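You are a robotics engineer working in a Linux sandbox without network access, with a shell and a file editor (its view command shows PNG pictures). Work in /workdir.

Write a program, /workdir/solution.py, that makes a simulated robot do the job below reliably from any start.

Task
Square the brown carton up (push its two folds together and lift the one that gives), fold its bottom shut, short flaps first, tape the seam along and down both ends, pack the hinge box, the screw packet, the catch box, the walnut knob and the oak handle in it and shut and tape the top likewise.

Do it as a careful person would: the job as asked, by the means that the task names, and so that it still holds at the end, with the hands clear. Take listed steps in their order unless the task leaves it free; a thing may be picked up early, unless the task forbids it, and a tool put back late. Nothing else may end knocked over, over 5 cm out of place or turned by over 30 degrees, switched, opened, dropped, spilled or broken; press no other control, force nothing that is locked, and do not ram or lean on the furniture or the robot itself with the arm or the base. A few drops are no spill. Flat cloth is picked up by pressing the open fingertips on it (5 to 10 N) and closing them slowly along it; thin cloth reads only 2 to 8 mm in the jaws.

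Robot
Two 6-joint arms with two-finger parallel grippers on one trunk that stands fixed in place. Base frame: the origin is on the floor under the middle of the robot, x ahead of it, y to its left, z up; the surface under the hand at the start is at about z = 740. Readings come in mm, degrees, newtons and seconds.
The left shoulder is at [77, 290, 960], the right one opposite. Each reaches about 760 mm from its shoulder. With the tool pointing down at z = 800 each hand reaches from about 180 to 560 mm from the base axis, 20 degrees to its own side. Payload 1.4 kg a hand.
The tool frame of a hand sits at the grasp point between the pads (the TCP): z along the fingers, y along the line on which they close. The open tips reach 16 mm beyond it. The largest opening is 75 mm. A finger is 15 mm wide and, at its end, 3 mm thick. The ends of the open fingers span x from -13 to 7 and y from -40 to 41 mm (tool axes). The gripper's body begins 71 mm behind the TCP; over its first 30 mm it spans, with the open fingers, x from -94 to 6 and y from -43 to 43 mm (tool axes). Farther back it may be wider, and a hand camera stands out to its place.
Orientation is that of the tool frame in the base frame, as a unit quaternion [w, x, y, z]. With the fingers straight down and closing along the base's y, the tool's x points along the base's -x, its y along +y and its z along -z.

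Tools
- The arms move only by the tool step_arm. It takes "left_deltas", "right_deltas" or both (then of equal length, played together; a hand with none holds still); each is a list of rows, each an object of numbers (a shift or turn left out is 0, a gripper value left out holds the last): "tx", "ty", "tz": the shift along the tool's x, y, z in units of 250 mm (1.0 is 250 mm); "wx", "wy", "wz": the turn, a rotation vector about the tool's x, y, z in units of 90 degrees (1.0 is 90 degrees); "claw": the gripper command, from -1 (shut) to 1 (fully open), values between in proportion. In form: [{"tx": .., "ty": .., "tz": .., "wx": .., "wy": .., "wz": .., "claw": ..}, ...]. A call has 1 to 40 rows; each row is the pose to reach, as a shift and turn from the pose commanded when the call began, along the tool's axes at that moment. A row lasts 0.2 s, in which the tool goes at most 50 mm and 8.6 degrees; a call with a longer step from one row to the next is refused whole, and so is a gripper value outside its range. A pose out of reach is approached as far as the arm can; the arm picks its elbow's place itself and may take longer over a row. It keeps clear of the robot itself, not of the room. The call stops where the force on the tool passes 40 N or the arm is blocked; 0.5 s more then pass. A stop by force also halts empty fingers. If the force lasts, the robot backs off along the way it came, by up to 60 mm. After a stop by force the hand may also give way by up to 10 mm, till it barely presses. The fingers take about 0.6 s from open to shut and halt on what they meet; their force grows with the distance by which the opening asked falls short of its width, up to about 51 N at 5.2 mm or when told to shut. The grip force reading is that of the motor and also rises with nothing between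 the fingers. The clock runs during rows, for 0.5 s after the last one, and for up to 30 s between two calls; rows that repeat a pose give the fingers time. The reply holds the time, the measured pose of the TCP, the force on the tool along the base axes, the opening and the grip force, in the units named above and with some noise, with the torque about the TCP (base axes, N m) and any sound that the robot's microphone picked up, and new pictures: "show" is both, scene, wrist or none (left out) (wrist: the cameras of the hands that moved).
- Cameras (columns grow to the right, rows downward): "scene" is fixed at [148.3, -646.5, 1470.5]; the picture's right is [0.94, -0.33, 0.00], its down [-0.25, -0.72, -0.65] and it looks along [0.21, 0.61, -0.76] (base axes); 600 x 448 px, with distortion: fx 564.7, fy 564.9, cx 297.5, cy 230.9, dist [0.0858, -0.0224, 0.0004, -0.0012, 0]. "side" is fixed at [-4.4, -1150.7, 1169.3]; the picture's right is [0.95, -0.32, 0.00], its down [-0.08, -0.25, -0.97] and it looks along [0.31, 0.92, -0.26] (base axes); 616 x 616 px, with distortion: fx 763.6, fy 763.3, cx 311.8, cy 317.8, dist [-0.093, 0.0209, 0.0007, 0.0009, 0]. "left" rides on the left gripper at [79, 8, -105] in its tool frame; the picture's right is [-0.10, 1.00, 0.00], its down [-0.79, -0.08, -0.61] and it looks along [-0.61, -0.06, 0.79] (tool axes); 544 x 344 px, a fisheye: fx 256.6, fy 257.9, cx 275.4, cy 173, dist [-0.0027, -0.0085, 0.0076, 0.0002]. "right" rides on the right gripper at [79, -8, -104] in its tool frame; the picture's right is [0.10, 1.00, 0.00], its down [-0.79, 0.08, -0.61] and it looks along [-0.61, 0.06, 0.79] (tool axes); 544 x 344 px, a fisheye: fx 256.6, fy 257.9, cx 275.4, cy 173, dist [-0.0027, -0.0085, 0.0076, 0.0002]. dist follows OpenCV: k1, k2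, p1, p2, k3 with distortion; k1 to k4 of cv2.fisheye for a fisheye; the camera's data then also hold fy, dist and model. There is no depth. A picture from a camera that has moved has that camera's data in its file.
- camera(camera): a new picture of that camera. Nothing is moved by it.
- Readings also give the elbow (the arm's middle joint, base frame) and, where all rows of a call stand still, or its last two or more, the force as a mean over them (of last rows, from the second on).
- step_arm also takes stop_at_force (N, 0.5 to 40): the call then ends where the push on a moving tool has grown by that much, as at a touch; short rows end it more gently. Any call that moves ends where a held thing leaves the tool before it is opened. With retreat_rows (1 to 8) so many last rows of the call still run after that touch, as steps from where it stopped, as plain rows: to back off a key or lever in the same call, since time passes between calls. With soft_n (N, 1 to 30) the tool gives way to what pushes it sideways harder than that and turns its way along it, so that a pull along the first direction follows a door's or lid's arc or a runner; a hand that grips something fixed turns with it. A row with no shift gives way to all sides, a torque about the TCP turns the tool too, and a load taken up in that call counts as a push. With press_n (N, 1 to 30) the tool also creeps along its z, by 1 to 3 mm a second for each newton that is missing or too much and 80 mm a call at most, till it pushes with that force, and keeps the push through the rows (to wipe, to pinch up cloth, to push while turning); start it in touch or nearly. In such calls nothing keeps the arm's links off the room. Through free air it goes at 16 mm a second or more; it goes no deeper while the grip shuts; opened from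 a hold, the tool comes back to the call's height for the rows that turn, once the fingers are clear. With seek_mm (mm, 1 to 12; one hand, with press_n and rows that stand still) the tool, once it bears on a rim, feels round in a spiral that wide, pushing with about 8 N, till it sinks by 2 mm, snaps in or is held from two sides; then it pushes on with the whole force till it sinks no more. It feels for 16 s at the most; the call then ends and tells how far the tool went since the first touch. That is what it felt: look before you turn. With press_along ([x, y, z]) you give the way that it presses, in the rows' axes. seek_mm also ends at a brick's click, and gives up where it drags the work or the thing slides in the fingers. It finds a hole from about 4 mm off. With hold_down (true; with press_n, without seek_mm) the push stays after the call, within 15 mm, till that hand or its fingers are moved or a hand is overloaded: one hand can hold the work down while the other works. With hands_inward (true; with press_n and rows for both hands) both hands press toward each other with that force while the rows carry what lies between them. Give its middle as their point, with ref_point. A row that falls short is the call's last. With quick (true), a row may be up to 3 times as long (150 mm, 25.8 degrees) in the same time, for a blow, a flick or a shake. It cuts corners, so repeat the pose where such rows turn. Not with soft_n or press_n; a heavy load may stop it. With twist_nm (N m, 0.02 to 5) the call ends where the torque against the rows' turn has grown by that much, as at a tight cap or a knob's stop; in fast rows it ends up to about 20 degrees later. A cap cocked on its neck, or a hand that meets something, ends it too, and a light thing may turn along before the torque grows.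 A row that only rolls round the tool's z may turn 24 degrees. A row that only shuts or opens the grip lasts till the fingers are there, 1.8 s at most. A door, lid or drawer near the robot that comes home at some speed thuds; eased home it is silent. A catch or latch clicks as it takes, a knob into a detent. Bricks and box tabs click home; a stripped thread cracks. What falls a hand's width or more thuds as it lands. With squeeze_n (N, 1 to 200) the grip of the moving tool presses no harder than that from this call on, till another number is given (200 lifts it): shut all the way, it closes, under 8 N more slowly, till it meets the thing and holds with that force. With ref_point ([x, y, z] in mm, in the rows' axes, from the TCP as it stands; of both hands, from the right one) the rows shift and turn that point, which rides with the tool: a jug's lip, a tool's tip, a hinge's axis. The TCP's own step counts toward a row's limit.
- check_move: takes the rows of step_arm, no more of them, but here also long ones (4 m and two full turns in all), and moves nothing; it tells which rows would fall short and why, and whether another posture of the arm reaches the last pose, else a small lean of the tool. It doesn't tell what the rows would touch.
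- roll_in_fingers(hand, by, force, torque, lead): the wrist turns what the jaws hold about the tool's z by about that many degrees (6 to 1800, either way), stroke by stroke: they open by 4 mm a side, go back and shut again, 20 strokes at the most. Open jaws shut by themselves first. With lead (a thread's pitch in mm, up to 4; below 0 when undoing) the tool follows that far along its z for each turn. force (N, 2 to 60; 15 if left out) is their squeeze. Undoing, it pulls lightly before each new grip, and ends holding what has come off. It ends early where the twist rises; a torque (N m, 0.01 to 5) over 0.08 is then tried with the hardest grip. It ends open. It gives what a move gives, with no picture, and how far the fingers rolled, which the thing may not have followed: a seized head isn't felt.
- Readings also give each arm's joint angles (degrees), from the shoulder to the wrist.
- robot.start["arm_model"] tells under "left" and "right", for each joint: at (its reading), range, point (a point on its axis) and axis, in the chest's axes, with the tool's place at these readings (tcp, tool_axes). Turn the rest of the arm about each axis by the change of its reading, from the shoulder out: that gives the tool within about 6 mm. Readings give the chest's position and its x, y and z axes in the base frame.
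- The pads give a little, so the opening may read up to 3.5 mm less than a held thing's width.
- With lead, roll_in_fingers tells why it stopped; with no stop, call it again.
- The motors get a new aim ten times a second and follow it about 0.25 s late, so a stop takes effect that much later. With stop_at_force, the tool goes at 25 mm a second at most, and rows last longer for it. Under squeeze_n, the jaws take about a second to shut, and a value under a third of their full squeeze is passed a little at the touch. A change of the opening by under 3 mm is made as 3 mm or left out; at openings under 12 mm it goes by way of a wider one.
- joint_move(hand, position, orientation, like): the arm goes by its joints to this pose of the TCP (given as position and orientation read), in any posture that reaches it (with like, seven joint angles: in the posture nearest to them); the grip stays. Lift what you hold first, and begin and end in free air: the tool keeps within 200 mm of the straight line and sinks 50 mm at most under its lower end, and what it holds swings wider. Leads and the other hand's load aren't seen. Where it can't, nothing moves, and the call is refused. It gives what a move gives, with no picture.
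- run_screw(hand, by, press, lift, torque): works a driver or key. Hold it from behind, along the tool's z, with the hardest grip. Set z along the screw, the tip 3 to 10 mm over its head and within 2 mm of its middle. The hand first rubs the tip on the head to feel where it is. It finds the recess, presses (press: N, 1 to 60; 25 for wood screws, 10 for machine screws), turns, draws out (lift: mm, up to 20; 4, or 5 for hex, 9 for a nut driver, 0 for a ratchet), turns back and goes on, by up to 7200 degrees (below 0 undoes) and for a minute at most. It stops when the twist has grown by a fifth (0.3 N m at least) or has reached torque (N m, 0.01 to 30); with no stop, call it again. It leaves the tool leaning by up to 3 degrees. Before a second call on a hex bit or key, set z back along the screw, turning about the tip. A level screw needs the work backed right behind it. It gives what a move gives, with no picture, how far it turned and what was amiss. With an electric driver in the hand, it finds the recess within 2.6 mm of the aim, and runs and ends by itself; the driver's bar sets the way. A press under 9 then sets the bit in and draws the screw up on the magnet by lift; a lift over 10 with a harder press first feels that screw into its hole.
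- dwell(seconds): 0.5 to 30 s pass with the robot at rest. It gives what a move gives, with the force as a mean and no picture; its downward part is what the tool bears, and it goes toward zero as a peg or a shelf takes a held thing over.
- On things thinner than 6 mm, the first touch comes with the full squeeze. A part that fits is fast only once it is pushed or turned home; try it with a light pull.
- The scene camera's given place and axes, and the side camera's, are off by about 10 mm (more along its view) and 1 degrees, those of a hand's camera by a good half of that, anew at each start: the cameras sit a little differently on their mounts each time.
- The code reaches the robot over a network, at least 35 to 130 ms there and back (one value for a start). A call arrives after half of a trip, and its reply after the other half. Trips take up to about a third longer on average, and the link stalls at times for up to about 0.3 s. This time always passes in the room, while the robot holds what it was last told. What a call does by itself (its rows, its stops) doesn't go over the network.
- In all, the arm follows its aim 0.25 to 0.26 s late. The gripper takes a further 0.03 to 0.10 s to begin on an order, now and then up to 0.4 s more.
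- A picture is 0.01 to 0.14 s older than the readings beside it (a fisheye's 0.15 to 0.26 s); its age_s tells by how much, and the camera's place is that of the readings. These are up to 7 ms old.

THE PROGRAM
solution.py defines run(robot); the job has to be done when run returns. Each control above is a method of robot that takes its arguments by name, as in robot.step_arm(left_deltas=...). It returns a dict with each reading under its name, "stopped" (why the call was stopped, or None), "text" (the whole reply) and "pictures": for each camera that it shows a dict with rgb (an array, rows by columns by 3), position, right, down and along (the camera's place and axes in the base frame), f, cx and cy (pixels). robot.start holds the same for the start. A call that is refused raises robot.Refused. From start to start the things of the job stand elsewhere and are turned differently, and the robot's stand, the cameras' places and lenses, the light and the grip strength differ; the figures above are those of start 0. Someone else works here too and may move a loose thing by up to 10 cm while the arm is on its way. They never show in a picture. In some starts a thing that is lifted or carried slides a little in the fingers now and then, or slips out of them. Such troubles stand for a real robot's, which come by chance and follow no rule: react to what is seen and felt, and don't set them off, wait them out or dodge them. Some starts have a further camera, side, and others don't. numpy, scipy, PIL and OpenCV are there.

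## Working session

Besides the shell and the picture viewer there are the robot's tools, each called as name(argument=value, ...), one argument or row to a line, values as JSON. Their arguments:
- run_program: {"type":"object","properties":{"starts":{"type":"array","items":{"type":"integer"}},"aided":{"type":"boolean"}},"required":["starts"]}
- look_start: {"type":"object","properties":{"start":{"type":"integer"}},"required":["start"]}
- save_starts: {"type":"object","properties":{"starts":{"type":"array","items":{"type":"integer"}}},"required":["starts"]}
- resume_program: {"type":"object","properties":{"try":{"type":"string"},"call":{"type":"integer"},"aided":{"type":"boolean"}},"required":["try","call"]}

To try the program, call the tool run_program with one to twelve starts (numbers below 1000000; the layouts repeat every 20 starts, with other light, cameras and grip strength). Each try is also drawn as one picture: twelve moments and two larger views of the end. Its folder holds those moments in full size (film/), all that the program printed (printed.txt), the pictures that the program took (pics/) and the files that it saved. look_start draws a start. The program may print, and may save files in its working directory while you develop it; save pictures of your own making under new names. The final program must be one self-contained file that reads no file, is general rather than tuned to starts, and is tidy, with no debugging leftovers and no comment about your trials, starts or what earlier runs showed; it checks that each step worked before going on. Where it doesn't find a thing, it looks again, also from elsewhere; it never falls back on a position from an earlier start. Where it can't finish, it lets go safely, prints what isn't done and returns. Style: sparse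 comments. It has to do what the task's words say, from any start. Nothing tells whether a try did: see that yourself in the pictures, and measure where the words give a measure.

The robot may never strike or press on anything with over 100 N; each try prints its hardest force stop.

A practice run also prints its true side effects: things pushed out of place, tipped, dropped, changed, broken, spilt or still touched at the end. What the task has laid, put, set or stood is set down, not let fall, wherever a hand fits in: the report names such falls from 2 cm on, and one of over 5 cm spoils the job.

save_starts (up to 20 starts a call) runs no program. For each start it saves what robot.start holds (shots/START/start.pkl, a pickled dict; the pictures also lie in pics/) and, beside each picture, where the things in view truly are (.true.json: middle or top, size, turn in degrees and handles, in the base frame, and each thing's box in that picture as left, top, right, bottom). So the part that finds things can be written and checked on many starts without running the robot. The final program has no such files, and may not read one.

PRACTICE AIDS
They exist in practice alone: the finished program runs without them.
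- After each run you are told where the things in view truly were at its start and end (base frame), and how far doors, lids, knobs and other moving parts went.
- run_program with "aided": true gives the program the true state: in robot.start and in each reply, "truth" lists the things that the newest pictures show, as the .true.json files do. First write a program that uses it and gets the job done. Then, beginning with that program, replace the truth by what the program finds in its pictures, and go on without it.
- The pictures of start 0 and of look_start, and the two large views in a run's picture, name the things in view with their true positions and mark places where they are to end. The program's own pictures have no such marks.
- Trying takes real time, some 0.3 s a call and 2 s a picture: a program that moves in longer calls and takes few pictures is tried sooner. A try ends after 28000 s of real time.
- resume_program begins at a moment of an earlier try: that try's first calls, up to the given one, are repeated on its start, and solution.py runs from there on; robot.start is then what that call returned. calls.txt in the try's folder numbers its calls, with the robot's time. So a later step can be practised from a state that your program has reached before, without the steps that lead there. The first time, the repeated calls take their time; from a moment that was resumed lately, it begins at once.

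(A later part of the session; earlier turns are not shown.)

```bash
cd /workdir && cat src/60_survey.py src/70_moves.py
```

```text
# ---------------------------------------------------------------- finding things

def cues_of(views, kind, ignoring=()):
    cues = [view.cue(kind) for view in views]
    for view, cue in zip(views, cues):
        for faces in ignoring:
            cue[cv2.dilate(silhouette(view.lens, view.pose, faces), np.ones((5, 5), np.uint8)) > 0] = np.nan
    return cues


def refine(shape, state, spread, views, cues):
    state = search(shape, state, views, cues, 12, 3, range(-9, 10, 3), 8)[0]
    return fit(shape, state, spread, views, cues, (6, 4, 3, 3))


def find_wall(views, carton, placard, nearest=520):
    """A point of the wall along the table's left end and the table's direction, from the light strip round its top."""
    grid = np.stack(np.meshgrid(np.arange(0, 1000, 4.0), np.arange(-800, 800, 4.0), [TABLE]), -1)[:, :, 0]
    cues = cues_of(views, "card", [flat_shape(carton), placard_shape(placard)])
    layers = np.array([sample(cue, project(view.lens, view.pose, grid), np.nan) for view, cue in zip(views, cues)])
    seen = np.isfinite(layers)
    ridges = [cv2.morphologyEx(np.nan_to_num(layer, nan=1), cv2.MORPH_TOPHAT, np.ones((7, 7))) for layer in layers]
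    ridge = (ridges * seen).sum(axis=0) / np.maximum(seen.sum(axis=0), 2)
    middle = placed(carton, 65 * X)
    spots, weights = grid[ridge > 0.05] - middle, np.minimum(ridge[ridge > 0.05], 0.25)

    def strongest(direction, least, most):
        votes, bins = np.histogram(spots @ direction, np.arange(least - 20, most, 4), weights=weights)
        votes = np.convolve(votes, [-1, -1, -1, 0, 2, 2, 2, 0, -1, -1, -1], "valid")
        return votes.max(), bins[votes.argmax() + 5] + 7

    yaw = max(placard[2] + np.arange(-11, 11, 0.5), key=lambda yaw: strongest(-heading(yaw)[1], 90, 450)[0]
              + strongest(-heading(yaw)[0], nearest, 850)[0])
    votes, distance = strongest(-heading(yaw)[0], nearest, 850)
    return np.r_[(middle - heading(yaw)[0] * (distance if votes > 35 else nearest))[:2], yaw]


class Survey:
    """Finds the things on the table and keeps the rig's obstacles up to date."""

    def __init__(self, rig):
        self.rig = rig
        self.first = {name: rig.look(name, rig.robot.start["pictures"][name]) for name in ("scene", "right", "left")}
        self.flat = self.placard = self.wall = self.gun = self.form = self.box = None
        self.fittings = {}

    @property
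    def carton(self):
        return self.form.shape(self.box) if self.form else flat_shape(self.flat)

    def outlooks(self, hand, target, ranges, ahead, room=25):
        """Postures from which the hand's camera looks down on a target, `ahead` mm beyond the fingertips."""
        rig, found, camera = self.rig, [], self.first[hand].place
        solids, other, az = rig.obstacles(), rig.other_arm(hand), azimuth(target - SHOULDER[hand])
        sight = (vec(ahead, 0, TIP) - camera) / norm(vec(ahead, 0, TIP) - camera)
        for distance, swing, tilt, roll in itertools.product(ranges, range(-100, 101, 25), (-30, -15, 0, 15, 35, 55),
                                                             (-90, -45, 0, 45, 90)):
            R = lean(az + swing, tilt, roll)
            q = rig.posture(hand, Aim(target, R, 75, at=camera + distance * sight))
            if (R @ sight)[2] < -0.5 and joint_margin(q) > 9 and rig.clearance(hand, q, 75, solids, other=other) > room:
                found.append((q, R @ sight))
        return found

    def visit(self, hand, q):
        self.rig.travel(**{hand: self.rig.aim_at(hand, q, 75)})
        return self.rig.look(hand)

    def overlook(self, hand, target, count=1, ranges=(300, 380), way=-Z):
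        """Pictures of a target from a near outlook along a way, then from others with a different line of sight."""
        options, views, sights = self.outlooks(hand, target, ranges, 40), [], []
        for _ in range(count if options else 0):
            here = self.rig.joints[hand]
            q, sight = min(options, key=lambda option: norm((option[0] - here) * vec(1, 1, 1, 0.7, 0.7, 0.5))
                           - 400 * option[1] @ way - 300 * min([0.45] + [norm(option[1] - old) for old in sights]))
            sights.append(sight)
            views.append(self.visit(hand, q))
        return views

    def park(self, hand):
        q = vec(-10, -8, 108, 70, 0, 0) if hand == "left" else vec(-60, -8, 108, 70, 0, 0)
        self.rig.travel(**{hand: self.rig.aim_at(hand, q, 75)})

    def calibrate(self):
        """Find the flat carton, and from its outline in many postures the errors of the arms and cameras."""
        rig, views = self.rig, list(self.first.values())
        cues = cues_of(views, "card")
        guess, contrast = search(flat_shape, (380, -120, -90), views[:2], cues[:2], 300, 20, range(-90, 90, 8))
        if contrast < 0.3:
            raise Failed("the flat carton was not found")
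        starts = [search(flat_shape, guess, [view], [cue], 70, 7, range(-12, 13, 3), 8)[0]
                  for view, cue in zip(views, cues)]
        self.flat = fit(flat_shape, guess, (50, 50, 20), views, cues, (12, 12, 10, 8, 6, 4, 3), 24, starts, True)[0]
        self.map_room(views)
        for hand, idle in (HANDS, HANDS[::-1]):
            self.park(idle)
            views += [rig.look(idle), rig.look("scene")]
            middle = placed(self.flat, 65 * X)
            visited = [self.first[hand].joints[hand]]
            for ahead, count in ((0, 3), (45, 5)):
                options = [q for q, _ in self.outlooks(hand, middle, (260, 340), ahead, 45)]
                tour = []
                for _ in range(count):
                    tour.append(max(options, key=lambda q: min(norm((q - old) * vec(2, 1, 1, 1, 1, 0.6))
                                                               for old in visited + tour)))
                visited += tour
                views += [self.visit(hand, q) for q in sorted(tour, key=lambda q: q[5] if ahead else -q[5])]
                if not ahead:
                    mount = find_mount(views[-count:])
            rig.calibration.mount[hand] = mount
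        for view in views:
            view.mask_robot()
        self.flat, agreement = fit(flat_shape, self.flat, (50, 50, 20), views, cues_of(views, "card"),
                                   (24, 20, 16, 12, 9, 6, 4, 3, 3), 24, calibrate=True)
        LOG("calibrated", self.flat, agreement, rig.calibration.values[[3, 4, 5, 15, 16, 17]], TRUE())
        rig.last = dict.fromkeys(HANDS)
        self.map_room(views)

    def map_room(self, views):
        cues = cues_of(views, "white", [self.carton])
        guess = np.r_[placed(self.flat, vec(65, 230, 0))[:2], self.flat[2]]
        placard = search(placard_shape, guess, views[:7], cues[:7], 210, 14, range(-40, 41, 4), 10)[0]
        self.placard = fit(placard_shape, placard, (20, 20, 5), views, cues, count=24)[0]
        self.wall = find_wall(views, self.flat, self.placard)
        LOG("room", self.placard, self.wall)
        self.rig.room.update(placard=[solid(self.placard, -212, 212, 0, 150, -20, 284, -20)],
                             wall=[solid(self.wall, -500, 0, -900, 900, 0, 900)],
                             carton=[bounds(self.flat, self.carton)])

    def card_cues(self, views):
        """The carton's colour where the bare table lies behind it."""
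        cues = cues_of(views, "card", [placard_shape(self.placard)])
        left_end = (placed(self.wall, 25 * X) - placed(self.placard, 0 * Z)) @ heading(self.wall[2])[0]
        top = np.array([[[x, y, 0], [x + 100, y, 0], [x + 100, y + 100, 0], [x, y + 100, 0]]
                        for x in left_end + np.arange(0, 1100, 100) for y in range(-490, 100, 100)])
        for view, cue in zip(views, cues):
            cue[silhouette(view.lens, view.pose, placed([*self.placard[:2], self.wall[2]], top)) == 0] = np.nan
        return cues

    def all_views(self, target, count=1):
        views = [view for hand in HANDS[::-1] for view in self.overlook(hand, target, count, (330, 400))]
        return views + [self.rig.look("scene")]

    def find_flat(self, views=None):
        for count in (1, 2):
            views = views or self.all_views(placed(self.flat, 65 * X), count)
            cues = self.card_cues(views)
            state = search(flat_shape, self.flat, views, cues, 130, 10, range(-40, 41, 4), 8)[0]
            state, agreement = refine(flat_shape, state, (20, 20, 10), views, cues)
            LOG("flat", state, agreement, TRUE())
            if agreement > 0.65:
                self.flat, self.form = state, None
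                self.rig.room["carton"] = [bounds(state, self.carton)]
                return state
            views = None
        raise Failed("the flat carton was not found")

    def expect(self, form, state, margin=25):
        self.form, self.box = form, np.array(state, float)
        self.rig.room["carton"] = [bounds(self.box, self.carton, margin)]

    def match_box(self, form, guess, views, turns=32):
        cues, spread = self.card_cues(views), (20, 20, 10, 8, 12, 12, 12, 12)
        state = search(form.shape, guess, views, cues, 130, 10, range(-turns, turns + 1, 4), 6)[0]
        state = fit(form.shape, state, spread, views, cues, (16, 14, 12, 9, 6, 4), 16)[0]
        for flap in range(4, 8):
            trials = [np.where(np.arange(8) == flap, angle, state) for angle in (state[flap], 0, 25, 40, 55, 85)]
            contrasts = vec(*[search(form.shape, trial, views, cues, 0, 4, count=12)[1] for trial in trials])
            contrasts[0] += 0.035
            state = trials[contrasts.argmax()]
        return fit(form.shape, state, spread, views, cues, (9, 6, 4, 3, 3), 16)

    def identify(self, guesses):
        """Which of several ways the carton rests in, after a mishap."""
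        views = self.all_views(placed(self.box, 90 * Z), 2)
        matches = {form: self.match_box(form, guess, views, 88) for form, guess in guesses.items()}
        form = max(matches, key=lambda form: matches[form][1])
        LOG("identify", matches, BOX(), TRUE())
        if matches[form][1] < 0.6:
            raise Failed("the carton was not found")
        self.expect(form, matches[form][0], 4)

    def tape_seen(self, box):
        """Whether a strip warmer than the card runs along the seam and down both ends."""
        stations = vec(-126, -111, -75, -38, 0, 38, 75, 111, 126)
        along, across = np.meshgrid(stations, (-12, 12, -44, 44), indexing="ij")
        spots = placed(box, np.stack([np.clip(along, -96, 96), across, box.rim - np.maximum(abs(along) - 96, 0)], -1))
        normals = np.where(abs(stations[:, None]) > 96, np.sign(stations[:, None]) * box.way(1, 0, 0), Z)
        warmer = np.full(len(stations), -np.inf)
        for count in (1, 2):
            for hand, side in SIDE.items():
                for view in self.overlook(hand, box.at(-95 * side, 0, -20), count, (220, 280), box.way(0.9 * side, 0, -0.45)):
                    warmth = np.where(view.clear, cv2.blur(view.tones[..., 0] - view.tones[..., 2], (3, 3)), np.nan)
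                    values, sights = sample(warmth, project(view.lens, view.pose, spots), np.nan), view.pose[0] - spots[:, 0]
                    facing = (sights * normals).sum(axis=1) > 0.15 * norm(sights)
                    step = values[:, :2].min(axis=1) - np.fmin(values[:, 2], values[:, 3])
                    warmer = np.fmax(warmer, np.where(facing, step, np.nan))
            LOG("tape", 100 * warmer)
            taped = warmer > 0.12
            if taped[:2].all() and taped[-2:].all() and taped.sum() >= 8:
                return True
        return False

    def find_box(self, form=None, guess=None):
        """Look at the squared carton from above with all cameras."""
        if form:
            self.expect(form, guess)
        views = []
        for count in (1, 2):
            views += self.all_views(placed(self.box, 90 * Z), count)
            state, agreement = self.match_box(self.form, self.box, views)
            LOG("box", state, agreement, BOX(), TRUE())
            if agreement > 0.6:
                self.expect(self.form, state, 4)
                return views
        raise Failed("the carton does not rest as it should")

    def find_gun(self):
        """Look for the tape gun to the right of the carton, or where it lay before."""
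        right, back = heading(self.wall[2])
        first = placed(self.flat, 65 * X) + 350 * right if self.gun is None else placed(self.gun, 0 * Z)
        for shift in (0 * Z, -120 * back, 150 * right, 150 * back):
            if self.match_gun(self.overlook("right", first + shift), first + shift, 200):
                return self.gun
        raise Failed("the tape gun was not found")

    def match_gun(self, views, near, span):
        cues = cues_of(views, "blue")
        state, contrast = search(gun_shape, np.r_[near[:2], 0], views, cues, span, 8, range(0, 360, 8))
        if contrast < 0.35:
            return False
        state, agreement = refine(gun_shape, state, (20, 20, 10), views, cues)
        LOG("gun", state, contrast, agreement, WHERE("blue tape gun"))
        if agreement > 0.5:
            self.gun, self.rig.room["gun"] = state, gun_solids(state)
        return agreement > 0.5

    def find_fittings(self, wanted):
        """Look to the left of the carton until all the wanted fittings are found; gives those that are not."""
        right, back = heading(self.wall[2])
        target = placed(self.flat, 65 * X) + 70 * back
        target += right * ((placed(self.wall, 240 * X) - target) @ right)
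        for shift in (0 * Z, -50 * back, 110 * back, 130 * right, -130 * back, -100 * right):
            if self.fittings:
                target = placed(np.mean(list(self.fittings.values()), axis=0), 0 * Z)
            views = self.overlook("left", target + shift, 1, (360, 440))
            wanted = [fitting for fitting in wanted if not self.match_fitting(fitting, views, target, 260)]
            if not wanted:
                break
        return wanted

    def confirm_fitting(self, fitting):
        """From just above it, where it lies in the hand's shadow."""
        views = [self.rig.look("left")]
        cues = [cv2.morphologyEx(views[0].cue(fitting.cue, -4 * (fitting.cue == "white")), cv2.MORPH_CLOSE, np.ones((5, 5)))]
        state, contrast = search(fitting.shape, self.fittings[fitting], views, cues, 18, 3, range(-12, 13, 4))
        state, agreement = refine(fitting.shape, state, (10, 10, 10, 2), views, cues)
        LOG("close", state, contrast, agreement, WHERE(fitting.name))
        if contrast > 0.45 and agreement > 0.55:
            self.note(fitting, state)
            return True
        return False

    def note(self, fitting, state):
        self.fittings[fitting], self.rig.room[fitting] = state, [bounds(state, fitting.shape(state))]

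    def match_fitting(self, fitting, views, near, span):
        cues = cues_of(views, fitting.cue, [self.carton, placard_shape(self.placard)])
        for _ in range(3):
            state, contrast = search(fitting.shape, np.r_[near[:2], 0, 8], views, cues, span, 6, fitting.turns)
            if contrast < 0.35:
                break
            state, agreement = refine(fitting.shape, state, (10, 10, 10, 2), views, cues)
            LOG(fitting.name, state, contrast, agreement, WHERE(fitting.name))
            if agreement > 0.75:
                self.note(fitting, state)
                return True
            for view, cue in zip(views, cues):
                cue[silhouette(view.lens, view.pose, fitting.shape(state)) > 0] = np.nan
        return False


# ---------------------------------------------------------------- hand poses about the carton

SIDE = {"left": 1, "right": -1}


class Fold(NamedTuple):
    """A hand at its fold of the flat carton: where it feels the table, and its stance."""

    hand: str
    flat: np.ndarray
    floor: float = 2
    tilt: float = 42
    swing: float = 0
    across: float = 0

    def aim(self, along, up, push=0 * Z, opening=0, steeper=0):
        side = SIDE[self.hand]
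        R = lean(self.flat[2] + 90 - 90 * side, self.tilt - steeper, -90 * side) @ turn(Y, -self.swing)
        lower_tip = placed(self.flat, vec(along, self.across, self.floor + up))
        return Aim(lower_tip + R[:, 1] * np.sign(R[2, 1]) * opening / 2, R, opening, push)

    def outside(self, gap, up):
        return self.aim(65 - SIDE[self.hand] * (160 + gap), up)

    def squeeze(self, angle, force, up=3, opening=0, radius=130, down=0):
        """The left hand stops its fold while the right one pushes toward it, the end wall raised by `angle`."""
        c, s, _ = heading(angle)[0]
        line = vec(189 + 130 * c, 0, 130 * s)
        push = turn(Z, self.flat[2]) @ line * force / norm(line)
        if self.hand == "left":
            return self.aim(-95, 0, push * (1, 1, 0) - (2 + force / 4) * Z)
        return self.aim(95 + radius * c, up + radius * s, -push - down * Z, opening, np.interp(angle, (90, 140), (0, 22)))


class Box(NamedTuple):
    """The box with its worked end up. Its length runs from the left hand's end to the right hand's."""

    x: float
    y: float
    yaw: float
    rim: float

    def at(self, along, across, up):
        return placed(self, vec(along, across, self.rim + up))

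    def way(self, along, across, up):
        return turn(Z, self.yaw) @ vec(along, across, up)

    def local(self, point):
        return (point - self.at(0, 0, 0)) @ turn(Z, self.yaw)

    def pinch(self, along, across, up, pitch, swing, opening=0):
        R = turn(Z, self.yaw + 90) @ turn(Y, -pitch) @ turn(X, -swing) @ lean(0, 0, 90)
        return Aim(self.at(along, across, up), R, opening, at=0 * Z)

    def end(self, hand, across, up, gap=0, force=0):
        """The shut fingertips against the hand's end wall."""
        point = self.at(-SIDE[hand] * (HALF_LENGTH + 1 + gap), across, up)
        az = azimuth(point - SHOULDER[hand])
        az += -22 if hand == "left" else np.clip(wrap(self.yaw + 180 - az), -68, 68)
        return Aim(point, lean(az, 60), 0, self.way(SIDE[hand] * force, 0, 0))

    def short(self, hand, inside, up, opening=75, inward=0, down=0, across=0):
        """The leading finger `inside` mm in from the hand's end wall, the jaws closing along the box."""
        side = SIDE[hand]
        R = turn(self.way(0, 1, 0), -25) @ lean(self.yaw + 90, 10) if hand == "left" else lean(self.yaw + 90, 17)
        middle = self.at(side * (inside - 92.5), across - 16, up - 4) + side * opening / 2 * R[:, 1]
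        return Aim(middle, R, opening, self.way(side * inward, 0, -down))

    def long(self, hand, across, up, inward=0, down=0):
        R, opening = (lean(self.yaw - 44, 58), 0) if hand == "left" else (lean(self.yaw + 90, 58), 75)
        return Aim(self.at(0, SIDE[hand] * across, up), R, opening, self.way(0, -SIDE[hand] * inward, -down))

    def straddle(self, up, down=0, opening=40, along=-62, across=0):
        return Aim(self.at(along, across, up), lean(self.yaw, 48), opening, -down * Z)

    def hold(self, across, up, down=0, along=45, swing=43):
        return Aim(self.at(along, across, up), lean(self.yaw - swing, 58), 0, -down * Z)

    def roll(self, grip, along, up, rise, push=0, down=0, across=0):
        """The gun's roller at a place on the seam, its handle raised by `rise` degrees from the way it tapes."""
        gun = turn(Z, self.yaw) @ turn(Y, rise) @ turn(X, 90)
        return Aim(self.at(along, across, up), gun @ grip.axes, 0, self.way(push, 0, -down), grip.local(ROLLER))

    def inside(self, along, across, up, sway, opening=0):
        return Aim(self.at(along, across, up), turn(self.way(0, 1, 0), -sway) @ lean(self.yaw + 90, 12), opening,
                   at=0 * Z)


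def both(pose, *steps):
    return {hand: [pose(hand, *step) for step in steps] for hand in HANDS}


class GunGrip(NamedTuple):
    """The tool's place and axes about the lying gun's foot."""

    point: np.ndarray
    axes: np.ndarray

    def local(self, points):
        return (points - self.point) @ self.axes

    def aim(self, state, up=0, opening=0):
        return Aim(placed(state, self.point + up * Z), turn(Z, state[2]) @ self.axes, opening, at=0 * Z)

    @property
    def load(self):
        return 4.5, self.local(vec(20, 0, 29)), np.c_[self.local(GUN_BALLS[:, :3]), GUN_BALLS[:, 3]]


GUN_BALLS = np.array([[-135, -17, 29, 20], [-100, -17, 29, 20], [30, -10, 29, 30], [30, 34, 29, 30], [52, 12, 29, 30],
                      [8, 12, 29, 30], [90, -30, 29, 28], [128, -42, 29, 28]])
ROLLER = vec(138, -50, 29)
WORK_GRIP = GunGrip(vec(-58, -17, 25), lean(0, 16, 180))
```

```bash
cd /workdir && sed -n 1,290p src/80_job.py
```

```text
# ---------------------------------------------------------------- the job

NEAR_RISE = 32
SLOTS = {"screw packet": (58, 0), "hinge box": (3, 0), "walnut knob": (-62, 0), "catch box": (3, 26),
         "oak handle": (-33, 0)}


def choose(options, spare, enough=12):
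    """The first option with enough room to spare, else the roomiest."""
    best = None
    for option in options:
        room = spare(option)
        if room >= enough:
            return option, room
        if best is None or room > best[1]:
            best = option, room
    return best


class Job:
    def __init__(self, robot):
        self.rig = Rig(robot)
        self.survey = Survey(self.rig)
        self.gun_home = self.gun_grip = None
        self.taped = set()
        self.unpacked = list(FITTINGS)

    @property
    def box(self):
        return Box(*self.survey.box[:3], 0 if self.survey.form.lying else self.survey.form.rim)

    def spare(self, paths, *touched, load=None, other=None):
        solids = self.rig.obstacles("table", *touched) + [solid(0 * Z, -2e3, 2e3, -2e3, 2e3, -500, -14)]
        return min(self.rig.ease(hand, aim, solids, load, other) for hand, path in paths.items() for aim in path)

    def first_look(self):
        self.survey.calibrate()
        self.gun_home = self.survey.find_gun()
        self.survey.find_fittings(FITTINGS)
        self.rig.room["board"] = [solid(state, -62, 62, -62, 62, 0, 8) for state in self.survey.fittings.values()]

    # ------------------------------------------------------------ where to work

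    def room_to_work(self, box):
        """Room to spare in all that is still to be done to the box where it stands."""
        rig, load = self.rig, WORK_GRIP.load
        room = min(self.spare(both(box.short, (-35, 52, 20), (38, -36), (11, -36, 17)), "carton"),
                   self.spare(both(box.long, (90, 52), (23, 6)), "carton"))
        if room < -10:
            return room
        gun = [box.roll(WORK_GRIP, *step) for step in ((130, -45, 90), (-108, -46, NEAR_RISE), (-108, -46, 62))]
        sides = rim_of(placed(box, block(-95, 95, -65, 65, 20, 20)), 5)
        room = min(room, self.spare({"right": gun}, "carton", "gun", load=load),
                   distances(sides, rig.obstacles("table", "carton", "board")).min() - 30,
                   distances(sides - 16 * Z, rig.obstacles("table", "carton")).min())
        for hold, step in ((box.straddle(5), (40, 17, 72)), (box.hold(90, 40), (-85, 14, 42)), (box.hold(20, 4), (-85, 14, 42))):
            beside = rig.spheres("right", rig.posture("right", box.roll(WORK_GRIP, *step)), 22, load)
            room = min(room, self.spare({"left": [hold]}, "carton", other=beside))
        if box.rim == UPRIGHT.rim and self.unpacked:
            room = min(room, self.spare({"left": [box.inside(58, -20, -50, 20), box.inside(3, -20, -20, 12),
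                                                  box.inside(-62, -20, -50, -5), box.inside(-15, -15, 105, 20)]},
                                        "carton"))
        return room

    def workplace(self, form):
        spots = [Box(x, y, yaw, form.rim) for x in range(370, 460, 20) for y in range(-180, -10, 20) for yaw in (-44, -48)]
        box, room = choose(spots, self.room_to_work, np.inf)
        LOG("workplace", box, room)
        return box

    def cramped(self):
        room = self.room_to_work(self.box)
        LOG("room to work", room)
        return room < 4 and room < self.room_to_work(self.workplace(self.survey.form)) - 8

    def move_box(self):
        self.carry(self.workplace(self.survey.form), self.survey.form.rim - 22)

    def carry(self, goal, height):
        """Take the box by its end walls between both hands and put it elsewhere."""
        rig, box = self.rig, self.box
        box, goal = box._replace(rim=height), goal._replace(rim=height)
        rig.travel(**{hand: box.end(hand, 0, 25, 40) for hand in HANDS})
        rig.glide(step=8, **both(box.end, (0, 0, 15), (0, 0), (0, 0, 0, 6), (0, 12, 0, 6)))
        self.bear(box, goal, 0, 12)
        rig.glide(step=8, **both(goal.end, (0, -1, 0, 6), (0, 0), (0, 15, 40)))
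        self.survey.find_box(self.survey.form, np.r_[goal[:3], self.survey.box[3:]])

    def bear(self, box, goal, across, up):
        stations = [Box(*between) for between in np.linspace(box, goal, 5)[1:]]
        self.rig.glide(step=10, **{hand: [station.end(hand, across, up, 0, 6) for station in stations] for hand in HANDS})

    # ------------------------------------------------------------ squaring up

    def room_to_square(self, flat):
        left, right = Fold("left", flat), Fold("right", flat)
        poses = {"left": [left.outside(18, 0), left.outside(18, 50), left.squeeze(0, 28)],
                 "right": [right.outside(18, 0), right.outside(18, 50), right.squeeze(0, 28), right.squeeze(90, 5),
                           right.squeeze(138, 0, 6, 36, 108, 10)]}
        swept = rim_of(placed(flat, block(-125, 224, -114, 114, 4, 4)[4:5]), 8)
        room = distances(swept, self.rig.obstacles("table", "carton")).min() - 5
        pinch = Box(*flat, 0).pinch(-20, -102, 132, 45, 35, 60)
        return room if room < 0 else min(room, self.spare(poses, "carton"),
                                         self.spare({"left": [pinch, pinch.backed(50)]}, "carton") - 8)

    def place_flat(self):
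        """Slide the flat carton between both hands to where they have room to square it."""
        rig, flat = self.rig, self.survey.find_flat()
        LOG("room to square", self.room_to_square(flat))
        if self.room_to_square(flat) >= 6:
            return
        spots = [vec(x, y, yaw) for x in range(360, 450, 20) for y in range(-190, -50, 20) for yaw in range(-104, -70, 8)]
        goal, room = choose(sorted(spots, key=lambda spot: norm((spot - flat) * (1, 1, 2))), self.room_to_square, 13)
        LOG("flat goal", goal, room)
        stances = sorted(itertools.product((30, 15, 42, 0, -15), range(-45, 46, 15), (0, -40, 40, -80, 80)),
                         key=lambda stance: abs(stance[0] - 30) + abs(stance[1]) + abs(stance[2]))

        def spare(fold):
            return self.spare({fold.hand: [fold.outside(14, 0), fold.outside(14, 50),
                                           fold._replace(flat=goal).outside(14, 0)]}, "carton")

        folds = [choose([Fold(hand, flat, 2, *stance) for stance in stances], spare, 10) for hand in HANDS]
        LOG("stances", [(*fold[3:], round(room)) for fold, room in folds])
        folds = self.reach_folds([fold for fold, _ in folds], 14)
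        self.squeeze(folds, (0, 0), (0, 6))
        rig.glide(step=8, **{fold.hand: [fold._replace(flat=spot).squeeze(0, 6) for spot in np.linspace(flat, goal, 5)]
                             + [fold._replace(flat=goal).outside(*step) for step in ((8, 3), (14, 50))] for fold in folds})
        rig.room["carton"], self.survey.flat = [bounds(goal, flat_shape(goal))], goal
        self.survey.find_flat()

    def reach_folds(self, folds, gap):
        self.rig.travel(**{fold.hand: fold.outside(gap, 50) for fold in folds})
        felt = self.rig.settle(**{fold.hand: fold.outside(gap, 4) for fold in folds})
        folds = [fold._replace(floor=felt[fold.hand].point[2] - TABLE) for fold in folds]
        LOG("floor", *[fold.floor for fold in folds], *self.rig.force.values())
        if max(fold.floor for fold in folds) > 10:
            raise Failed("the fingertips did not reach the table beside the carton")
        self.rig.glide(step=5, **{fold.hand: fold.outside(gap - 4, 2 - SIDE[fold.hand]) for fold in folds})
        return folds

    def squeeze(self, folds, *steps):
        """Gives the way from the left fingertips to the right ones, in the carton's axes."""
        self.rig.glide(step=6, spin=2, **{fold.hand: [fold.squeeze(*step) for step in steps] for fold in folds})
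        return (self.rig.where("right").point - self.rig.where("left").point) @ turn(Z, folds[0].flat[2])

    def lift_fold(self, folds, up):
        """Push the folds together, `up` mm over the table, and lift. Pushed off its crease, a fold stays locked."""
        before = self.squeeze(folds, (0, 0, up), (0, 10, up))
        PEEK("push", up, before, self.rig.where("right").point[2] - TABLE - folds[1].floor, *self.rig.force.values())
        for force, rise in ((18, 1), (25, 4), (30, 8)):
            if before[0] < 308:
                return False
            before = self.squeeze(folds, (0, force, up + rise))
            PEEK("push", force, before, *self.rig.force.values())
        rising = (0, 29, up + 13), (8, 22), (12, 19), (17, 16), (23, 14), (30, 12)
        after = self.squeeze(folds, *rising)
        PEEK("thirty", norm(before) - norm(after), after, *self.rig.force.values())
        if 4 < norm(before) - norm(after) < 20:
            return True
        self.squeeze(folds, (15, 10), (0, 6))
        return False

    def square(self):
        rig = self.rig
        self.place_flat()
        for up in (4.5, 6.5, 2.5, 8, 5):
            folds = left, right = self.reach_folds([Fold(hand, self.survey.flat) for hand in HANDS], 18)
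            if self.lift_fold(folds, up):
                break
            self.back_off()
            self.place_flat()
        else:
            raise Failed("the carton's fold did not give")
        self.squeeze(folds, (40, 10), (50, 8), (60, 7), (70, 6), (80, 5), (86, 5), (86, 4, 3, 12, 130, 1),
                     (86, 4, 3, 24, 130, 1), (86, 4, 3, 36, 130, 1), (88, 4, 3, 36, 120, 2), (92, 4, 3, 36, 108, 5),
                     (100, 3, 4, 36, 106, 9))
        PEEK("cradle", rig.force["right"])
        rig.glide(step=25, left=[left.outside(25, 20), left.outside(60, 80), left.outside(125, 120)])
        rig.glide(step=6, right=[right.squeeze(angle, 0, 6, 36, 108, 10) for angle in (110, 120, 130, 138)])
        rig.wait(6)
        PEEK("over", rig.force["right"])
        rig.glide(step=8, right=[*(right.squeeze(angle, 0, 6, 36, 108, 3) for angle in range(130, 80, -10)),
                                 right.squeeze(76, 0, 18, 36, 112), right.aim(150, 190, opening=36)])
        self.survey.find_box(SLEEVE, np.r_[left.flat, -5, np.zeros(4)])

    def back_off(self):
        rig = self.rig
        for hand in HANDS:
            here = rig.where(hand)
            ways = [here.backed(back).moved(up * Z) for back, up in ((40, 45), (70, 0), (0, 50), (25, 0), (0, 0))]
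            way = choose(ways, lambda aim: rig.ease(hand, aim, rig.room["body"], rig.load[hand], rig.other_arm(hand)), 0)[0]
            rig.glide(**{hand: [here, way]})

    # ------------------------------------------------------------ standing the box up and turning it over

    def upend(self):
        """Pinch the lying box's upper flap, lift till the box hangs from it, and set it down at the workplace."""
        form = INVERTED if self.survey.form == SLEEVE else UPRIGHT
        rig, goal = self.rig, self.workplace(form)
        height = form.rim + FLAP - 12

        def path(option):
            pitch, swing, along = option
            box, (skew, _, _, flap, _) = self.box, self.survey.box[3:]
            top, edge = 2 * HALF_WIDTH * heading(skew)[1], (FLAP - 12) * heading(flap)[0]
            grasp = box.pinch(along + top[0] / 2, -WALL / 2 - edge[0], top[1] + 2 - edge[1], pitch, swing, 60)
            along += top[0] / 2
            between, diagonal = Box(*np.mean([box, goal], axis=0)[:3], 0), vec(top[1], height - 2, 0)
            landing = [turn(Z, tilt) @ diagonal + vec(-top[1] / 2 - tilt / 2, -form.rim, 0) for tilt in (20, 13, 6, 0)]
            return [grasp.backed(50), grasp, box.pinch(along, -77, norm(diagonal) - 30, 35, swing),
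                    between.pinch(along, 10, norm(diagonal) + 14, 8, swing),
                    goal.pinch(along, landing[0][0], landing[0][1] + 18, 3, swing),
                    *(goal.pinch(along, across, up, 3, swing) for across, up, _ in landing)]

        options = list(itertools.product((55, 45), (35, 50), (-20, 0)))
        option, room = choose(options, lambda option: self.spare({"left": path(option)}, "carton"), 16)
        LOG("pinch", option, room)
        if room < 12:
            self.carry(self.lying_place(), 95)
            option, room = choose(options, lambda option: self.spare({"left": path(option)}, "carton"), 16)
        before, grasp, *way = path(option)
        self.survey.park("right")
        rig.travel(left=before)
        rig.glide(left=grasp)
        rig.grip("left", 0, 25)
        PEEK("pinched", rig.opening["left"], rig.force["left"])
        if rig.opening["left"] < 1:
            raise Failed("the flap is not between the fingers")
        rig.glide(step=15, spin=4, left=way[:3])
        PEEK("hang", rig.force["left"])
        rig.glide(step=8, left=way[3:])
        PEEK("down", rig.force["left"])
        rig.grip("left", 50)
        rig.glide(step=20, left=way[-1]._replace(opening=50).backed(70))
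        self.survey.find_box(form, np.r_[goal[:3], self.survey.box[3:]])

    def lying_place(self):
        """Where the lying box clears the placard and its flap is easy to pinch."""
        reach = self.survey.form.rim - WALL / 2

        def spare(box):
            corners = np.array([box.at(along, reach, 0) for along in (-95, 0, 95)])
            return min(self.spare({"left": [box.pinch(0, -102, 132, 45, 35, 60).backed(50)]}, "carton"),
                       distances(corners, self.rig.room["placard"]).min())

        return choose([Box(x, -110, -88, 0) for x in range(420, 350, -10)], spare, 30)[0]

    def tip_over(self):
        """Lift the taped box by two off-centre points, so that it swings onto its side."""
        rig, box, goal = self.rig, self.box._replace(rim=0), self.lying_place()
        rig.travel(**{hand: box.end(hand, -38, 123, 40) for hand in HANDS})
        rig.glide(step=7, **both(box.end, (-38, 100, 18), (-38, 100), (-38, 100, 0, 6)))
        PEEK("squeezed", *rig.force.values())
        rig.glide(step=6, **both(box.end, (0, 154, 0, 6)))
        PEEK("lifted", *rig.force.values())
        self.bear(box, goal, -16, 154)
        rig.glide(step=7, **both(goal.end, (-16, 103, 0, 6)))
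        PEEK("lying", *rig.force.values())
        rig.glide(step=7, **both(goal.end, (-16, 103), (-16, 120, 40)))
        self.survey.find_box(ON_ITS_SIDE, np.r_[goal[:3], np.zeros(5)])

    # ------------------------------------------------------------ flaps

    def fold_short_flaps(self):
        """Fold both in at once, and crease them by closing the jaws on wall and flap."""
        rig, box = self.rig, self.box
        rig.travel(left=box.short("left", -50, 100, 20), right=box.short("right", -45, 52, 20, across=-110))
        rig.glide(step=20, **both(box.short, (-38, 52, 20)))
        PEEK("ready", *rig.force.values())
        rig.glide(step=10, **both(box.short, (0, 48, 30, 2), (20, 42, 50, 5, 2), (35, 30, 65, 3, 5), (42, 8, 75, 0, 6),
                                  (40, -15, 75, -2, 5), (38, -36, 75, -4, 4)))
        PEEK("in", *rig.force.values())
        widths = (45, 32, 17) if self.survey.form == INVERTED else (40, 32)
        rig.glide(rest=3, squeeze=200, **both(box.short, *[(width - 6, -36, width) for width in widths]))
        rig.wait(6)
        PEEK("pliers", *rig.force.values(), *rig.opening.values())
        rig.glide(rest=3, **both(box.short, (42, -34)))
        rig.glide(**both(box.short, (38, 26, 70), (-30, 40, 20)))
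        rig.glide(step=25, left=box.short("left", -50, 100, 20), right=box.short("right", -45, 45, 20, across=-130))
        self.survey.box[[5, 7]] = 85
        self.survey.find_box()

    def fold_long_flaps(self):
        rig, box = self.rig, self.box
        rig.travel(left=box.long("left", 115, 60), right=box.long("right", 130, 60))
        rig.glide(step=8, **both(box.long, (95, 50), (68, 52, 1), (58, 51, 5, 1), (50, 48, 6, 2), (40, 44, 6, 4),
                                 (33, 39, 5, 6), (27, 28, 4, 8), (24, 18, 2, 10), (23, 6, 0, 12)))
        rig.wait(6)
```

```bash
cd /workdir && sed -n 290,560p src/80_job.py; cat dev/spy.py dev/main.py dev/b.sh dev/mk.py dev/l.sh dev/ed.py
```

```text
        rig.wait(6)
        PEEK("pressed", *[box.local(rig.where(hand).point) for hand in HANDS], *rig.force.values())
        rig.glide(step=15, **both(box.long, (45, 55), (100, 75)))
        self.survey.box[[4, 6]] = 50
        self.survey.find_box()

    # ------------------------------------------------------------ the tape gun

    def take_gun(self, grip):
        rig, survey = self.rig, self.survey
        for _ in range(4):
            before = survey.gun
            rig.travel(right=grip.aim(before, 90, 60))
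            if not survey.match_gun([rig.look("right")], before, 24):
                survey.find_gun()
            elif norm(survey.gun[:2] - before[:2]) < 12:
                break
        rig.glide(step=15, right=[grip.aim(survey.gun, up, 60) for up in (50, 0)])
        if not 17 < rig.grip("right", 0, 200) < 27:
            raise Failed("the gun's handle is not between the fingers")
        LOG("gun held", rig.opening["right"], rig.force["right"])
        rig.load["right"], self.gun_grip = grip.load, grip
        del rig.room["gun"]

    def lay_gun(self, grip, state):
        rig = self.rig
        rig.glide(step=8, right=[grip.aim(state, 15), grip.aim(state, 1)])
        rig.load["right"] = None
        rig.glide(right=grip.aim(state, 1))
        LOG("gun laid", rig.force["right"])
        rig.grip("right", 60)
        rig.glide(step=20, right=grip.aim(state, 90, 60))
        self.survey.gun, rig.room["gun"] = state, gun_solids(state)

    def shift_gun(self, goal):
        """Lay the gun elsewhere, by a grip that suits both places."""
        grips = [GunGrip(vec(-48, -17, 25), lean(0, tilt)) for tilt in (15, 25, 35, 5)]
        grip, room = choose(grips, lambda grip: self.spare(
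            {"right": [grip.aim(state, up, 60) for state in (self.survey.gun, goal) for up in (0, 90)]}, "gun"))
        LOG("shift", goal, room)
        self.take_gun(grip)
        start = self.survey.gun
        change = np.r_[goal[:2] - start[:2], wrap(goal[2] - start[2])]
        self.rig.glide(right=[grip.aim(start + share * change, 30) for share in (0, 0.5, 1)])
        self.lay_gun(grip, goal)

    def gun_place(self):
        """The nearest way for the gun to lie in which the wrist can take it as it tapes."""
        gun, solids = self.survey.gun, self.rig.obstacles("table", "gun")

        def spare(state):
            return min(self.spare({"right": [WORK_GRIP.aim(state, up, 60) for up in (0, 90)]}, "gun"),
                       (distances(placed(state, GUN_BALLS[:, :3]), solids) - GUN_BALLS[:, 3]).min() - 20)

        changes = sorted(itertools.product((0, -30, -60, -90), (0, -25, 25), range(0, 71, 5)),
                         key=lambda change: norm(vec(*change) * (0.5, 0.5, 1)))
        goal, room = choose([gun + change for change in changes], spare, 18)
        return gun if spare(gun) > min(4, room - 8) else goal

    def tape(self):
        rig, box, grip = self.rig, self.box, WORK_GRIP

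        def roll(*steps, step=8):
            return rig.glide(step=step, spin=4, right=[box.roll(grip, *values) for values in steps])

        def peek(label):
            PEEK(label, box.local(rig.where("left").point), rig.force["left"],
                 box.local(rig.where("right", grip.local(ROLLER)).point), rig.force["right"])

        self.take_gun(grip)
        spot = self.survey.gun
        rig.glide(step=15, right=grip.aim(spot, 90))
        span = np.clip(2 * FLAP * (1 - heading(min(self.survey.box[4::2]))[0][1]) + 24, 50, 75)
        rig.travel(left=box.straddle(80, 0, span))
        rig.glide(step=8, left=[box.straddle(50, 0, span), box.straddle(28, 4, 50), box.straddle(15, 10, 44),
                                box.straddle(5, 18)])
        rig.travel(right=box.roll(grip, 150, -20, 90, across=-30))
        rig.look("right")
        roll((130, -46, 90), step=15)
        peek("over")
        roll((110, -46, 90, -6))
        peek("press")
        roll((110, -5, 88, -6))
        peek("up")
        roll((106, 10, 84, -4), (99, 19, 80, -2, 2), (87, 18, 76, -2, 8), (50, 17, 72, -3, 12))
        peek("top")
        rig.glide(step=25, left=[box.straddle(3, along=-68), box.straddle(30, along=-75, across=20),
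                                 box.hold(110, 40, along=-40, swing=25), box.hold(90, 40)])
        roll((0, 15, 60, -3, 10), (-40, 15, 50, -3, 10), (-75, 15, 42, -3, 10), step=10)
        rig.glide(step=10, left=[box.hold(20, 25), box.hold(20, 4, 16)])
        peek("end")
        roll((-95, 12, 38, -2, 6), (-106, 3, 35, 0, 4), (-108, -12, NEAR_RISE, 4, 3), (-108, -14, NEAR_RISE, 7, 2),
             (-108, -46, NEAR_RISE, 7, 2), step=6)
        peek("down")
        heard = roll((-108, -46, 48, 6, 2), (-108, -46, 62, 6, 2))
        for rise in (67, 72, 77):
            if "snap" not in heard:
                heard = roll((-108, -48, rise, 6, 3))
        peek("cut")
        roll((-140, -44, 55))
        rig.glide(step=25, left=[box.hold(30, 30), box.hold(150, 80, along=-10, swing=25)])
        rig.glide(step=25, right=[box.roll(grip, -130, 50, 60), box.roll(grip, 60, 50, 70, across=-80)])
        rig.travel(right=grip.aim(spot, 90))
        self.lay_gun(grip, spot)
        self.survey.box[4:] = 90
        self.survey.find_box()
        if min(self.survey.box[4::2]) > 66 and self.survey.tape_seen(self.box):
            self.taped.add(self.survey.form)

    # ------------------------------------------------------------ packing

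    def grasp_of(self, fitting):
        state, (length, width, height) = self.survey.fittings[fitting], fitting.size
        az = azimuth(placed(state, 0 * Z) - SHOULDER["left"])
        yaws = (az, az - 40, az + 40) if length == width else (state[2], state[2] + 180)

        def aim(option):
            yaw, tilt, sway = option
            ahead = heading(yaw)[0]
            point = placed(state, (state[3] + height - 15) * Z) - max(0, length / 2 - 32) * ahead
            return Aim(point, turn(ahead, sway) @ lean(yaw, tilt), width + 26 - abs(sway) / 4)

        options = sorted(itertools.product(yaws, range(-12, 61, 8), range(-32, 33, 8)),
                         key=lambda option: abs(option[1] - 12) + 3 * abs(option[2]) + abs(wrap(option[0] - az)) / 20)
        option, room = choose(options, lambda option: self.spare(
            {"left": [aim(option), aim(option).backed(45).moved(25 * Z)]}, fitting, "board"), 8)
        LOG("grasp", fitting.name, vec(*option), room)
        return aim(option)

    def pick(self, fitting):
        """Take a fitting up; gives its corners in tool axes."""
        rig, survey, (length, width, _) = self.rig, self.survey, fitting.size
        for _ in range(4):
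            if fitting not in survey.fittings and survey.find_fittings([fitting]):
                raise Failed(f"the {fitting.name} was not found")
            before = survey.fittings[fitting]
            rig.travel(left=self.grasp_of(fitting).backed(45).moved(25 * Z)._replace(opening=75))
            if not survey.confirm_fitting(fitting):
                del survey.fittings[fitting]
            elif norm(survey.fittings[fitting][:2] - before[:2]) < 12:
                break
        else:
            raise Failed(f"the {fitting.name} was not seen under the hand")
        grasp = self.grasp_of(fitting)
        corners = (fitting.shape(survey.fittings.pop(fitting)).reshape(-1, 3) - grasp.tcp) @ grasp.axes
        rig.glide(left=[grasp.backed(35), grasp])
        if abs(rig.grip("left", 0, 15) - width) > 8:
            raise Failed(f"the {fitting.name} is not between the fingers")
        LOG("held", rig.opening["left"], rig.force["left"])
        del rig.room[fitting]
        rig.load["left"] = 1, 15 * Z, np.array([[x * (length - width) / 2, 0, 15, width / 2 + 8] for x in (-1, 0, 1)])
        rig.glide(step=20, left=grasp._replace(opening=0).backed(30).moved(50 * Z))
        return corners

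    def pack(self):
        rig, box, fitting = self.rig, self.box, self.unpacked[0]
        along, base = SLOTS[fitting.name]

        def inside(along, across, up, sway):
            return choose([box.inside(along, across, up, sway + more) for more in range(40)],
                          lambda aim: rig.ease("left", aim, rig.room["body"]), 4)[0]

        self.survey.park("right")
        corners, sway = self.pick(fitting), np.clip(along / 4, -12, 15)
        down = inside(along, -20, base + 30 - box.rim, sway)
        corners = box.local(down.point + corners @ down.axes.T)
        down = down.moved(box.way(along - corners[:, 0].mean(), 0, base + 8 - box.rim - corners[:, 2].min()))
        way = [inside(-15, -15, 112, 12), inside(0.3 * along - 5, -17, 45, sway / 2), down.moved(24 * Z)]
        rig.travel(left=way[0])
        rig.glide(step=15, left=way[1:])
        for up in (16, 10, 5, 0):
            rig.glide(step=5, left=down.moved(up * Z))
            LOG("lower", up, box.local(rig.where("left", 0 * Z).point) - box.local(down.point), rig.force["left"])
            if rig.force["left"][2] > 6:
                break
        opening = fitting.size[1] + 10
        rig.load["left"] = None
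        rig.grip("left", opening)
        self.unpacked.remove(fitting)
        rig.glide(step=20, left=[aim._replace(opening=opening) for aim in way[::-1]])
        self.survey.find_box()
        LOG(*[WHERE(f.name) for f in FITTINGS if f not in self.unpacked])

    # ------------------------------------------------------------ the whole job

    def next_step(self):
        """What the things' state, as last seen, calls for: a name and an action."""
        survey = self.survey
        if self.gun_home is None:
            return "look round", self.first_look
        if survey.form is None:
            return "square the carton", self.square
        end = "top" if INVERTED in self.taped else "bottom"
        if survey.form.lying:
            return f"turn the {end} up", self.upend
        if survey.form == INVERTED and end == "top":
            return "tip the carton over", self.tip_over
        if survey.form in self.taped:
            if norm(survey.gun[:2] - self.gun_home[:2]) > 20 or abs(wrap(survey.gun[2] - self.gun_home[2])) > 10:
                return "put the tape gun back", functools.partial(self.shift_gun, self.gun_home)
            return None
        if self.cramped():
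            return f"make room at the {end}", self.move_box
        if end == "top" and self.unpacked:
            return f"pack the {self.unpacked[0].name}", self.pack
        if min(survey.box[5::2]) < 60 and max(survey.box[4::2]) < 20:
            return f"fold the short {end} flaps", self.fold_short_flaps
        if min(survey.box[4::2]) < 33:
            return f"fold the long {end} flaps", self.fold_long_flaps
        if (place := self.gun_place()) is not survey.gun:
            return "turn the tape gun", functools.partial(self.shift_gun, place)
        return f"tape the {end}", self.tape

    def let_go(self):
        """Put down whatever is held and draw the hands back."""
        rig = self.rig
        if rig.load["right"]:
            self.back_off()
            self.survey.park("left")
            rig.travel(right=self.gun_grip.aim(self.survey.gun, 90))
            self.lay_gun(self.gun_grip, self.survey.gun)
        for hand in HANDS:
            if rig.opening[hand] > rig.asked[hand] + 1.5:
                rig.settle(**{hand: rig.where(hand)})
                rig.load[hand] = None
                rig.grip(hand, min(rig.opening[hand] + 15, 75))
        self.back_off()

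    def recover(self):
        survey = self.survey
        self.let_go()
        if survey.form:
            shut, open_ = np.r_[survey.box[:4], [85] * 4], np.r_[survey.box[:4], np.zeros(4)]
            guesses = {INVERTED: shut, ON_ITS_SIDE: open_, UPRIGHT: open_} if self.taped else {SLEEVE: open_, INVERTED: open_}
            survey.identify({**guesses, survey.form: survey.box})

    def work(self):
        tries = collections.Counter()
        while step := self.next_step():
            name, action = step
            tries[name] += 1
            if tries[name] > 4:
                raise Failed(f"could not {name}")
            MARK(self, name)
            try:
                action()
            except Failed as failure:
                FAIL(name, failure)
                self.recover()
        for hand in HANDS:
            self.survey.park(hand)
import pickle,time,os,traceback,sys
np.set_printoptions(precision=1,suppress=True,linewidth=220)
SPY=None
def LOG(*a):
    s=' '.join(f'{x:.2f}' if isinstance(x,(float,np.floating)) else str(x) for x in a)
    if SPY: open('log.txt','a').write(f'{SPY.n} {s}\n')
    else: print(s)
def TRUE():
    if not SPY or not SPY.T: return ''
    s=SPY; c=s.T.get('brown carton',{})
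    o=f"| C{c.get('centre')} y{c.get('yaw')} t{c.get('tilt')}{'' if 'brown carton' in s.fresh else '?'} ".replace('.0','')
    for k,t in sorted(s.T.items(),key=lambda kv:kv[0].split()[::-1]):
        if 'now' in t and 'back wall' not in k: o+=''.join(w[0] for w in k.split())[:2]+f"{t['now']:.0f}{'' if k in s.fresh else '?'} "
    return o
def PEEK(*a,cam='scene'):
    if SPY and SPY.aided: SPY.camera(cam); LOG(*a,TRUE())
    else: LOG(*a)
class Spy:
    def __init__(s,robot):
        s.r=robot; s.n=0; s.T={}; s.fresh=set(); s.Refused=robot.Refused; s.start=robot.start; s.aided='truth' in robot.start; s.see(robot.start)
    def see(s,r):
        if r.get('truth') and r.get('pictures'):
            s.fresh={t['name'].replace('brown carton ','') for t in r['truth']}
            for t in r['truth']: s.T[t['name'].replace('brown carton ','')]=t
    def call(s,k,**kw):
        r=getattr(s.r,k)(**kw); s.n+=1; s.see(r)
        if k!='camera':
            e=[l for l in r['text'].split('\n') if not l.startswith(('stops so far','clock','left_','right_','chest','left joints allow','right joints allow'))]
            if e: LOG('  >',' ; '.join(e)[:400])
        return r
    def camera(s,camera): return s.call('camera',camera=camera)
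    def __getattr__(s,k): return lambda **kw: s.call(k,**kw)
def spy(robot):
    global SPY
    SPY=Spy(robot); os.makedirs('views',exist_ok=True); look=Rig.look
    def look2(rig,name,lens=None):
        v=look(rig,name,lens); v.n=SPY.n
        L={k:x for k,x in v.lens.items() if k!='rgb'}; L['jpg']=cv2.imencode('.jpg',v.lens['rgb'],[1,97,cv2.IMWRITE_JPEG_SAMPLING_FACTOR,cv2.IMWRITE_JPEG_SAMPLING_FACTOR_444])[1]
        pickle.dump((name,L,dict(rig.joints),dict(rig.opening),rig.calibration.values,rig.calibration.mount,SPY.T,SPY.fresh),open(f'views/{SPY.n:03d}_{name}.pkl','wb'))
        return v
    Rig.look=look2
    return SPY
def WHERE(name):
    t=SPY.T.get(name) if SPY else None
    return f"| {t['centre']} {t['yaw']} t{t.get('tilt')}{'' if name in SPY.fresh else '?'}".replace('.0','') if t else ''
def BOX():
    K=('brown carton','back wall','left wall','right wall')
    if not SPY or any(k not in SPY.T for k in K): return ''
    P=[vec(*SPY.T[k]['centre']) for k in K]; F=[k in SPY.fresh for k in K]
    c=(P[2]+P[3])/2 if F[2] and F[3] else (P[0]+P[1])/2
    return f"| {c[:2]} {azimuth(P[3]-P[2]):.1f}{'' if all(F) else ''.join('01'[f] for f in F)}"
import io
class PK(pickle.Pickler):
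    def persistent_id(s,o):
        if o is SPY: return 'SPY'
        if isinstance(o,type) and globals().get(o.__name__) is o and o.__module__==Aim.__module__: return o.__name__
class UP(pickle.Unpickler):
    def persistent_load(s,k): return globals()[k]
def MARK(job,label):
    os.makedirs('state',exist_ok=True); PK(open(f'state/{SPY.n}.pkl','wb')).dump((job,SPY.n,SPY.T)); LOG('##',label,round(time.time()-T0))
    if UNTIL and UNTIL in label: raise StopIteration
def FAIL(name,e):
    print('FAILED',SPY.n,name,str(e)[:60]); LOG('FAILED',name,e,[(f.name,f.lineno) for f in traceback.extract_tb(e.__traceback__)][1:]); PEEK('failed')
def RESTORE(run,label):
    job,SPY.n,SPY.T=UP(open(f'/workdir/runs/{run}/state/{label}.pkl','rb')).load(); return job
T0=time.time()
def run(robot):
    r=spy(robot); job=RESTORE(*FROM) if FROM else Job(r)
    try: job.work(); PEEK('## done')
    except StopIteration: pass
    except Exception as e: FAIL('END',e)
#!/bin/bash
# b.sh [until] [run call]
cd /workdir
if [ -n "$2" ]; then echo "UNTIL='$1'; FROM=('$2','$3')" > /tmp/cfg.py; grep "^$3 ##" runs/$2/log.txt; else echo "UNTIL='$1'; FROM=None" > /tmp/cfg.py; fi
python3 dev/mk.py dev/spy.py /tmp/cfg.py dev/main.py && python3 -m py_compile solution.py
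import glob,sys,types
def source(): return ''.join(open(f).read() for f in sorted(glob.glob('/workdir/src/*.py')))
def module():
    open('/tmp/sol.py','w').write(source()); sys.path.insert(0,'/tmp'); import sol; return sol
if __name__=='__main__':
    s=source()
    for f in sys.argv[1:]: s+='\n\n'+open(f).read()
    open('/workdir/solution.py','w').write(s); print(len(s.split('\n')),'lines')
else: module()
#!/bin/bash
# l.sh run [from-label] [width]
sed -n "/${2:-.}/,\$p" /workdir/runs/$1/log.txt | sed -E 's/ +/ /g; s/\[ /[/g; s/ \]/]/g; s/([0-9])\. /\1 /g; s/([0-9])\.\]/\1]/g; s/[a-z]{2}-?[0-9]+\? //g; s/[bflr][bt]-?[0-2] //g; s/np.float64//g' | cut -c1-${3:-170}
import glob
def sub(old,new,count=1):
    hits=[f for f in glob.glob('/workdir/src/*.py')+glob.glob('/workdir/dev/spy.py')+glob.glob('/workdir/dev/main.py') if old in open(f).read()]
    assert len(hits)==1 and (count==0 or open(hits[0]).read().count(old)==count),(hits,old[:60],[open(h).read().count(old) for h in hits])
    s=open(hits[0]).read(); open(hits[0],'w').write(s.replace(old,new))
def method(name,new,file=None):
    """replace a def (method or function) by name"""
    import re
    hits=[]
    for f in glob.glob('/workdir/src/'+(file or '')+'*.py'):
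        s=open(f).read()
        for m in re.finditer(r'^( *)def '+name+r'\(',s,re.M): hits.append((f,s,m))
    assert len(hits)==1,(name,[h[0] for h in hits])
    f,s,m=hits[0]; lines=s[m.start():].split('\n'); n=len(m.group(1)); k=1
    while k<len(lines) and (not lines[k].strip() or len(lines[k])-len(lines[k].lstrip())>n): k+=1
    while not lines[k-1].strip(): k-=1
    new=new.strip('\n')
    rest='\n'.join(lines[k:])
    open(f,'w').write(s[:m.start()]+(new+'\n'+rest if new else rest.lstrip('\n')))
```

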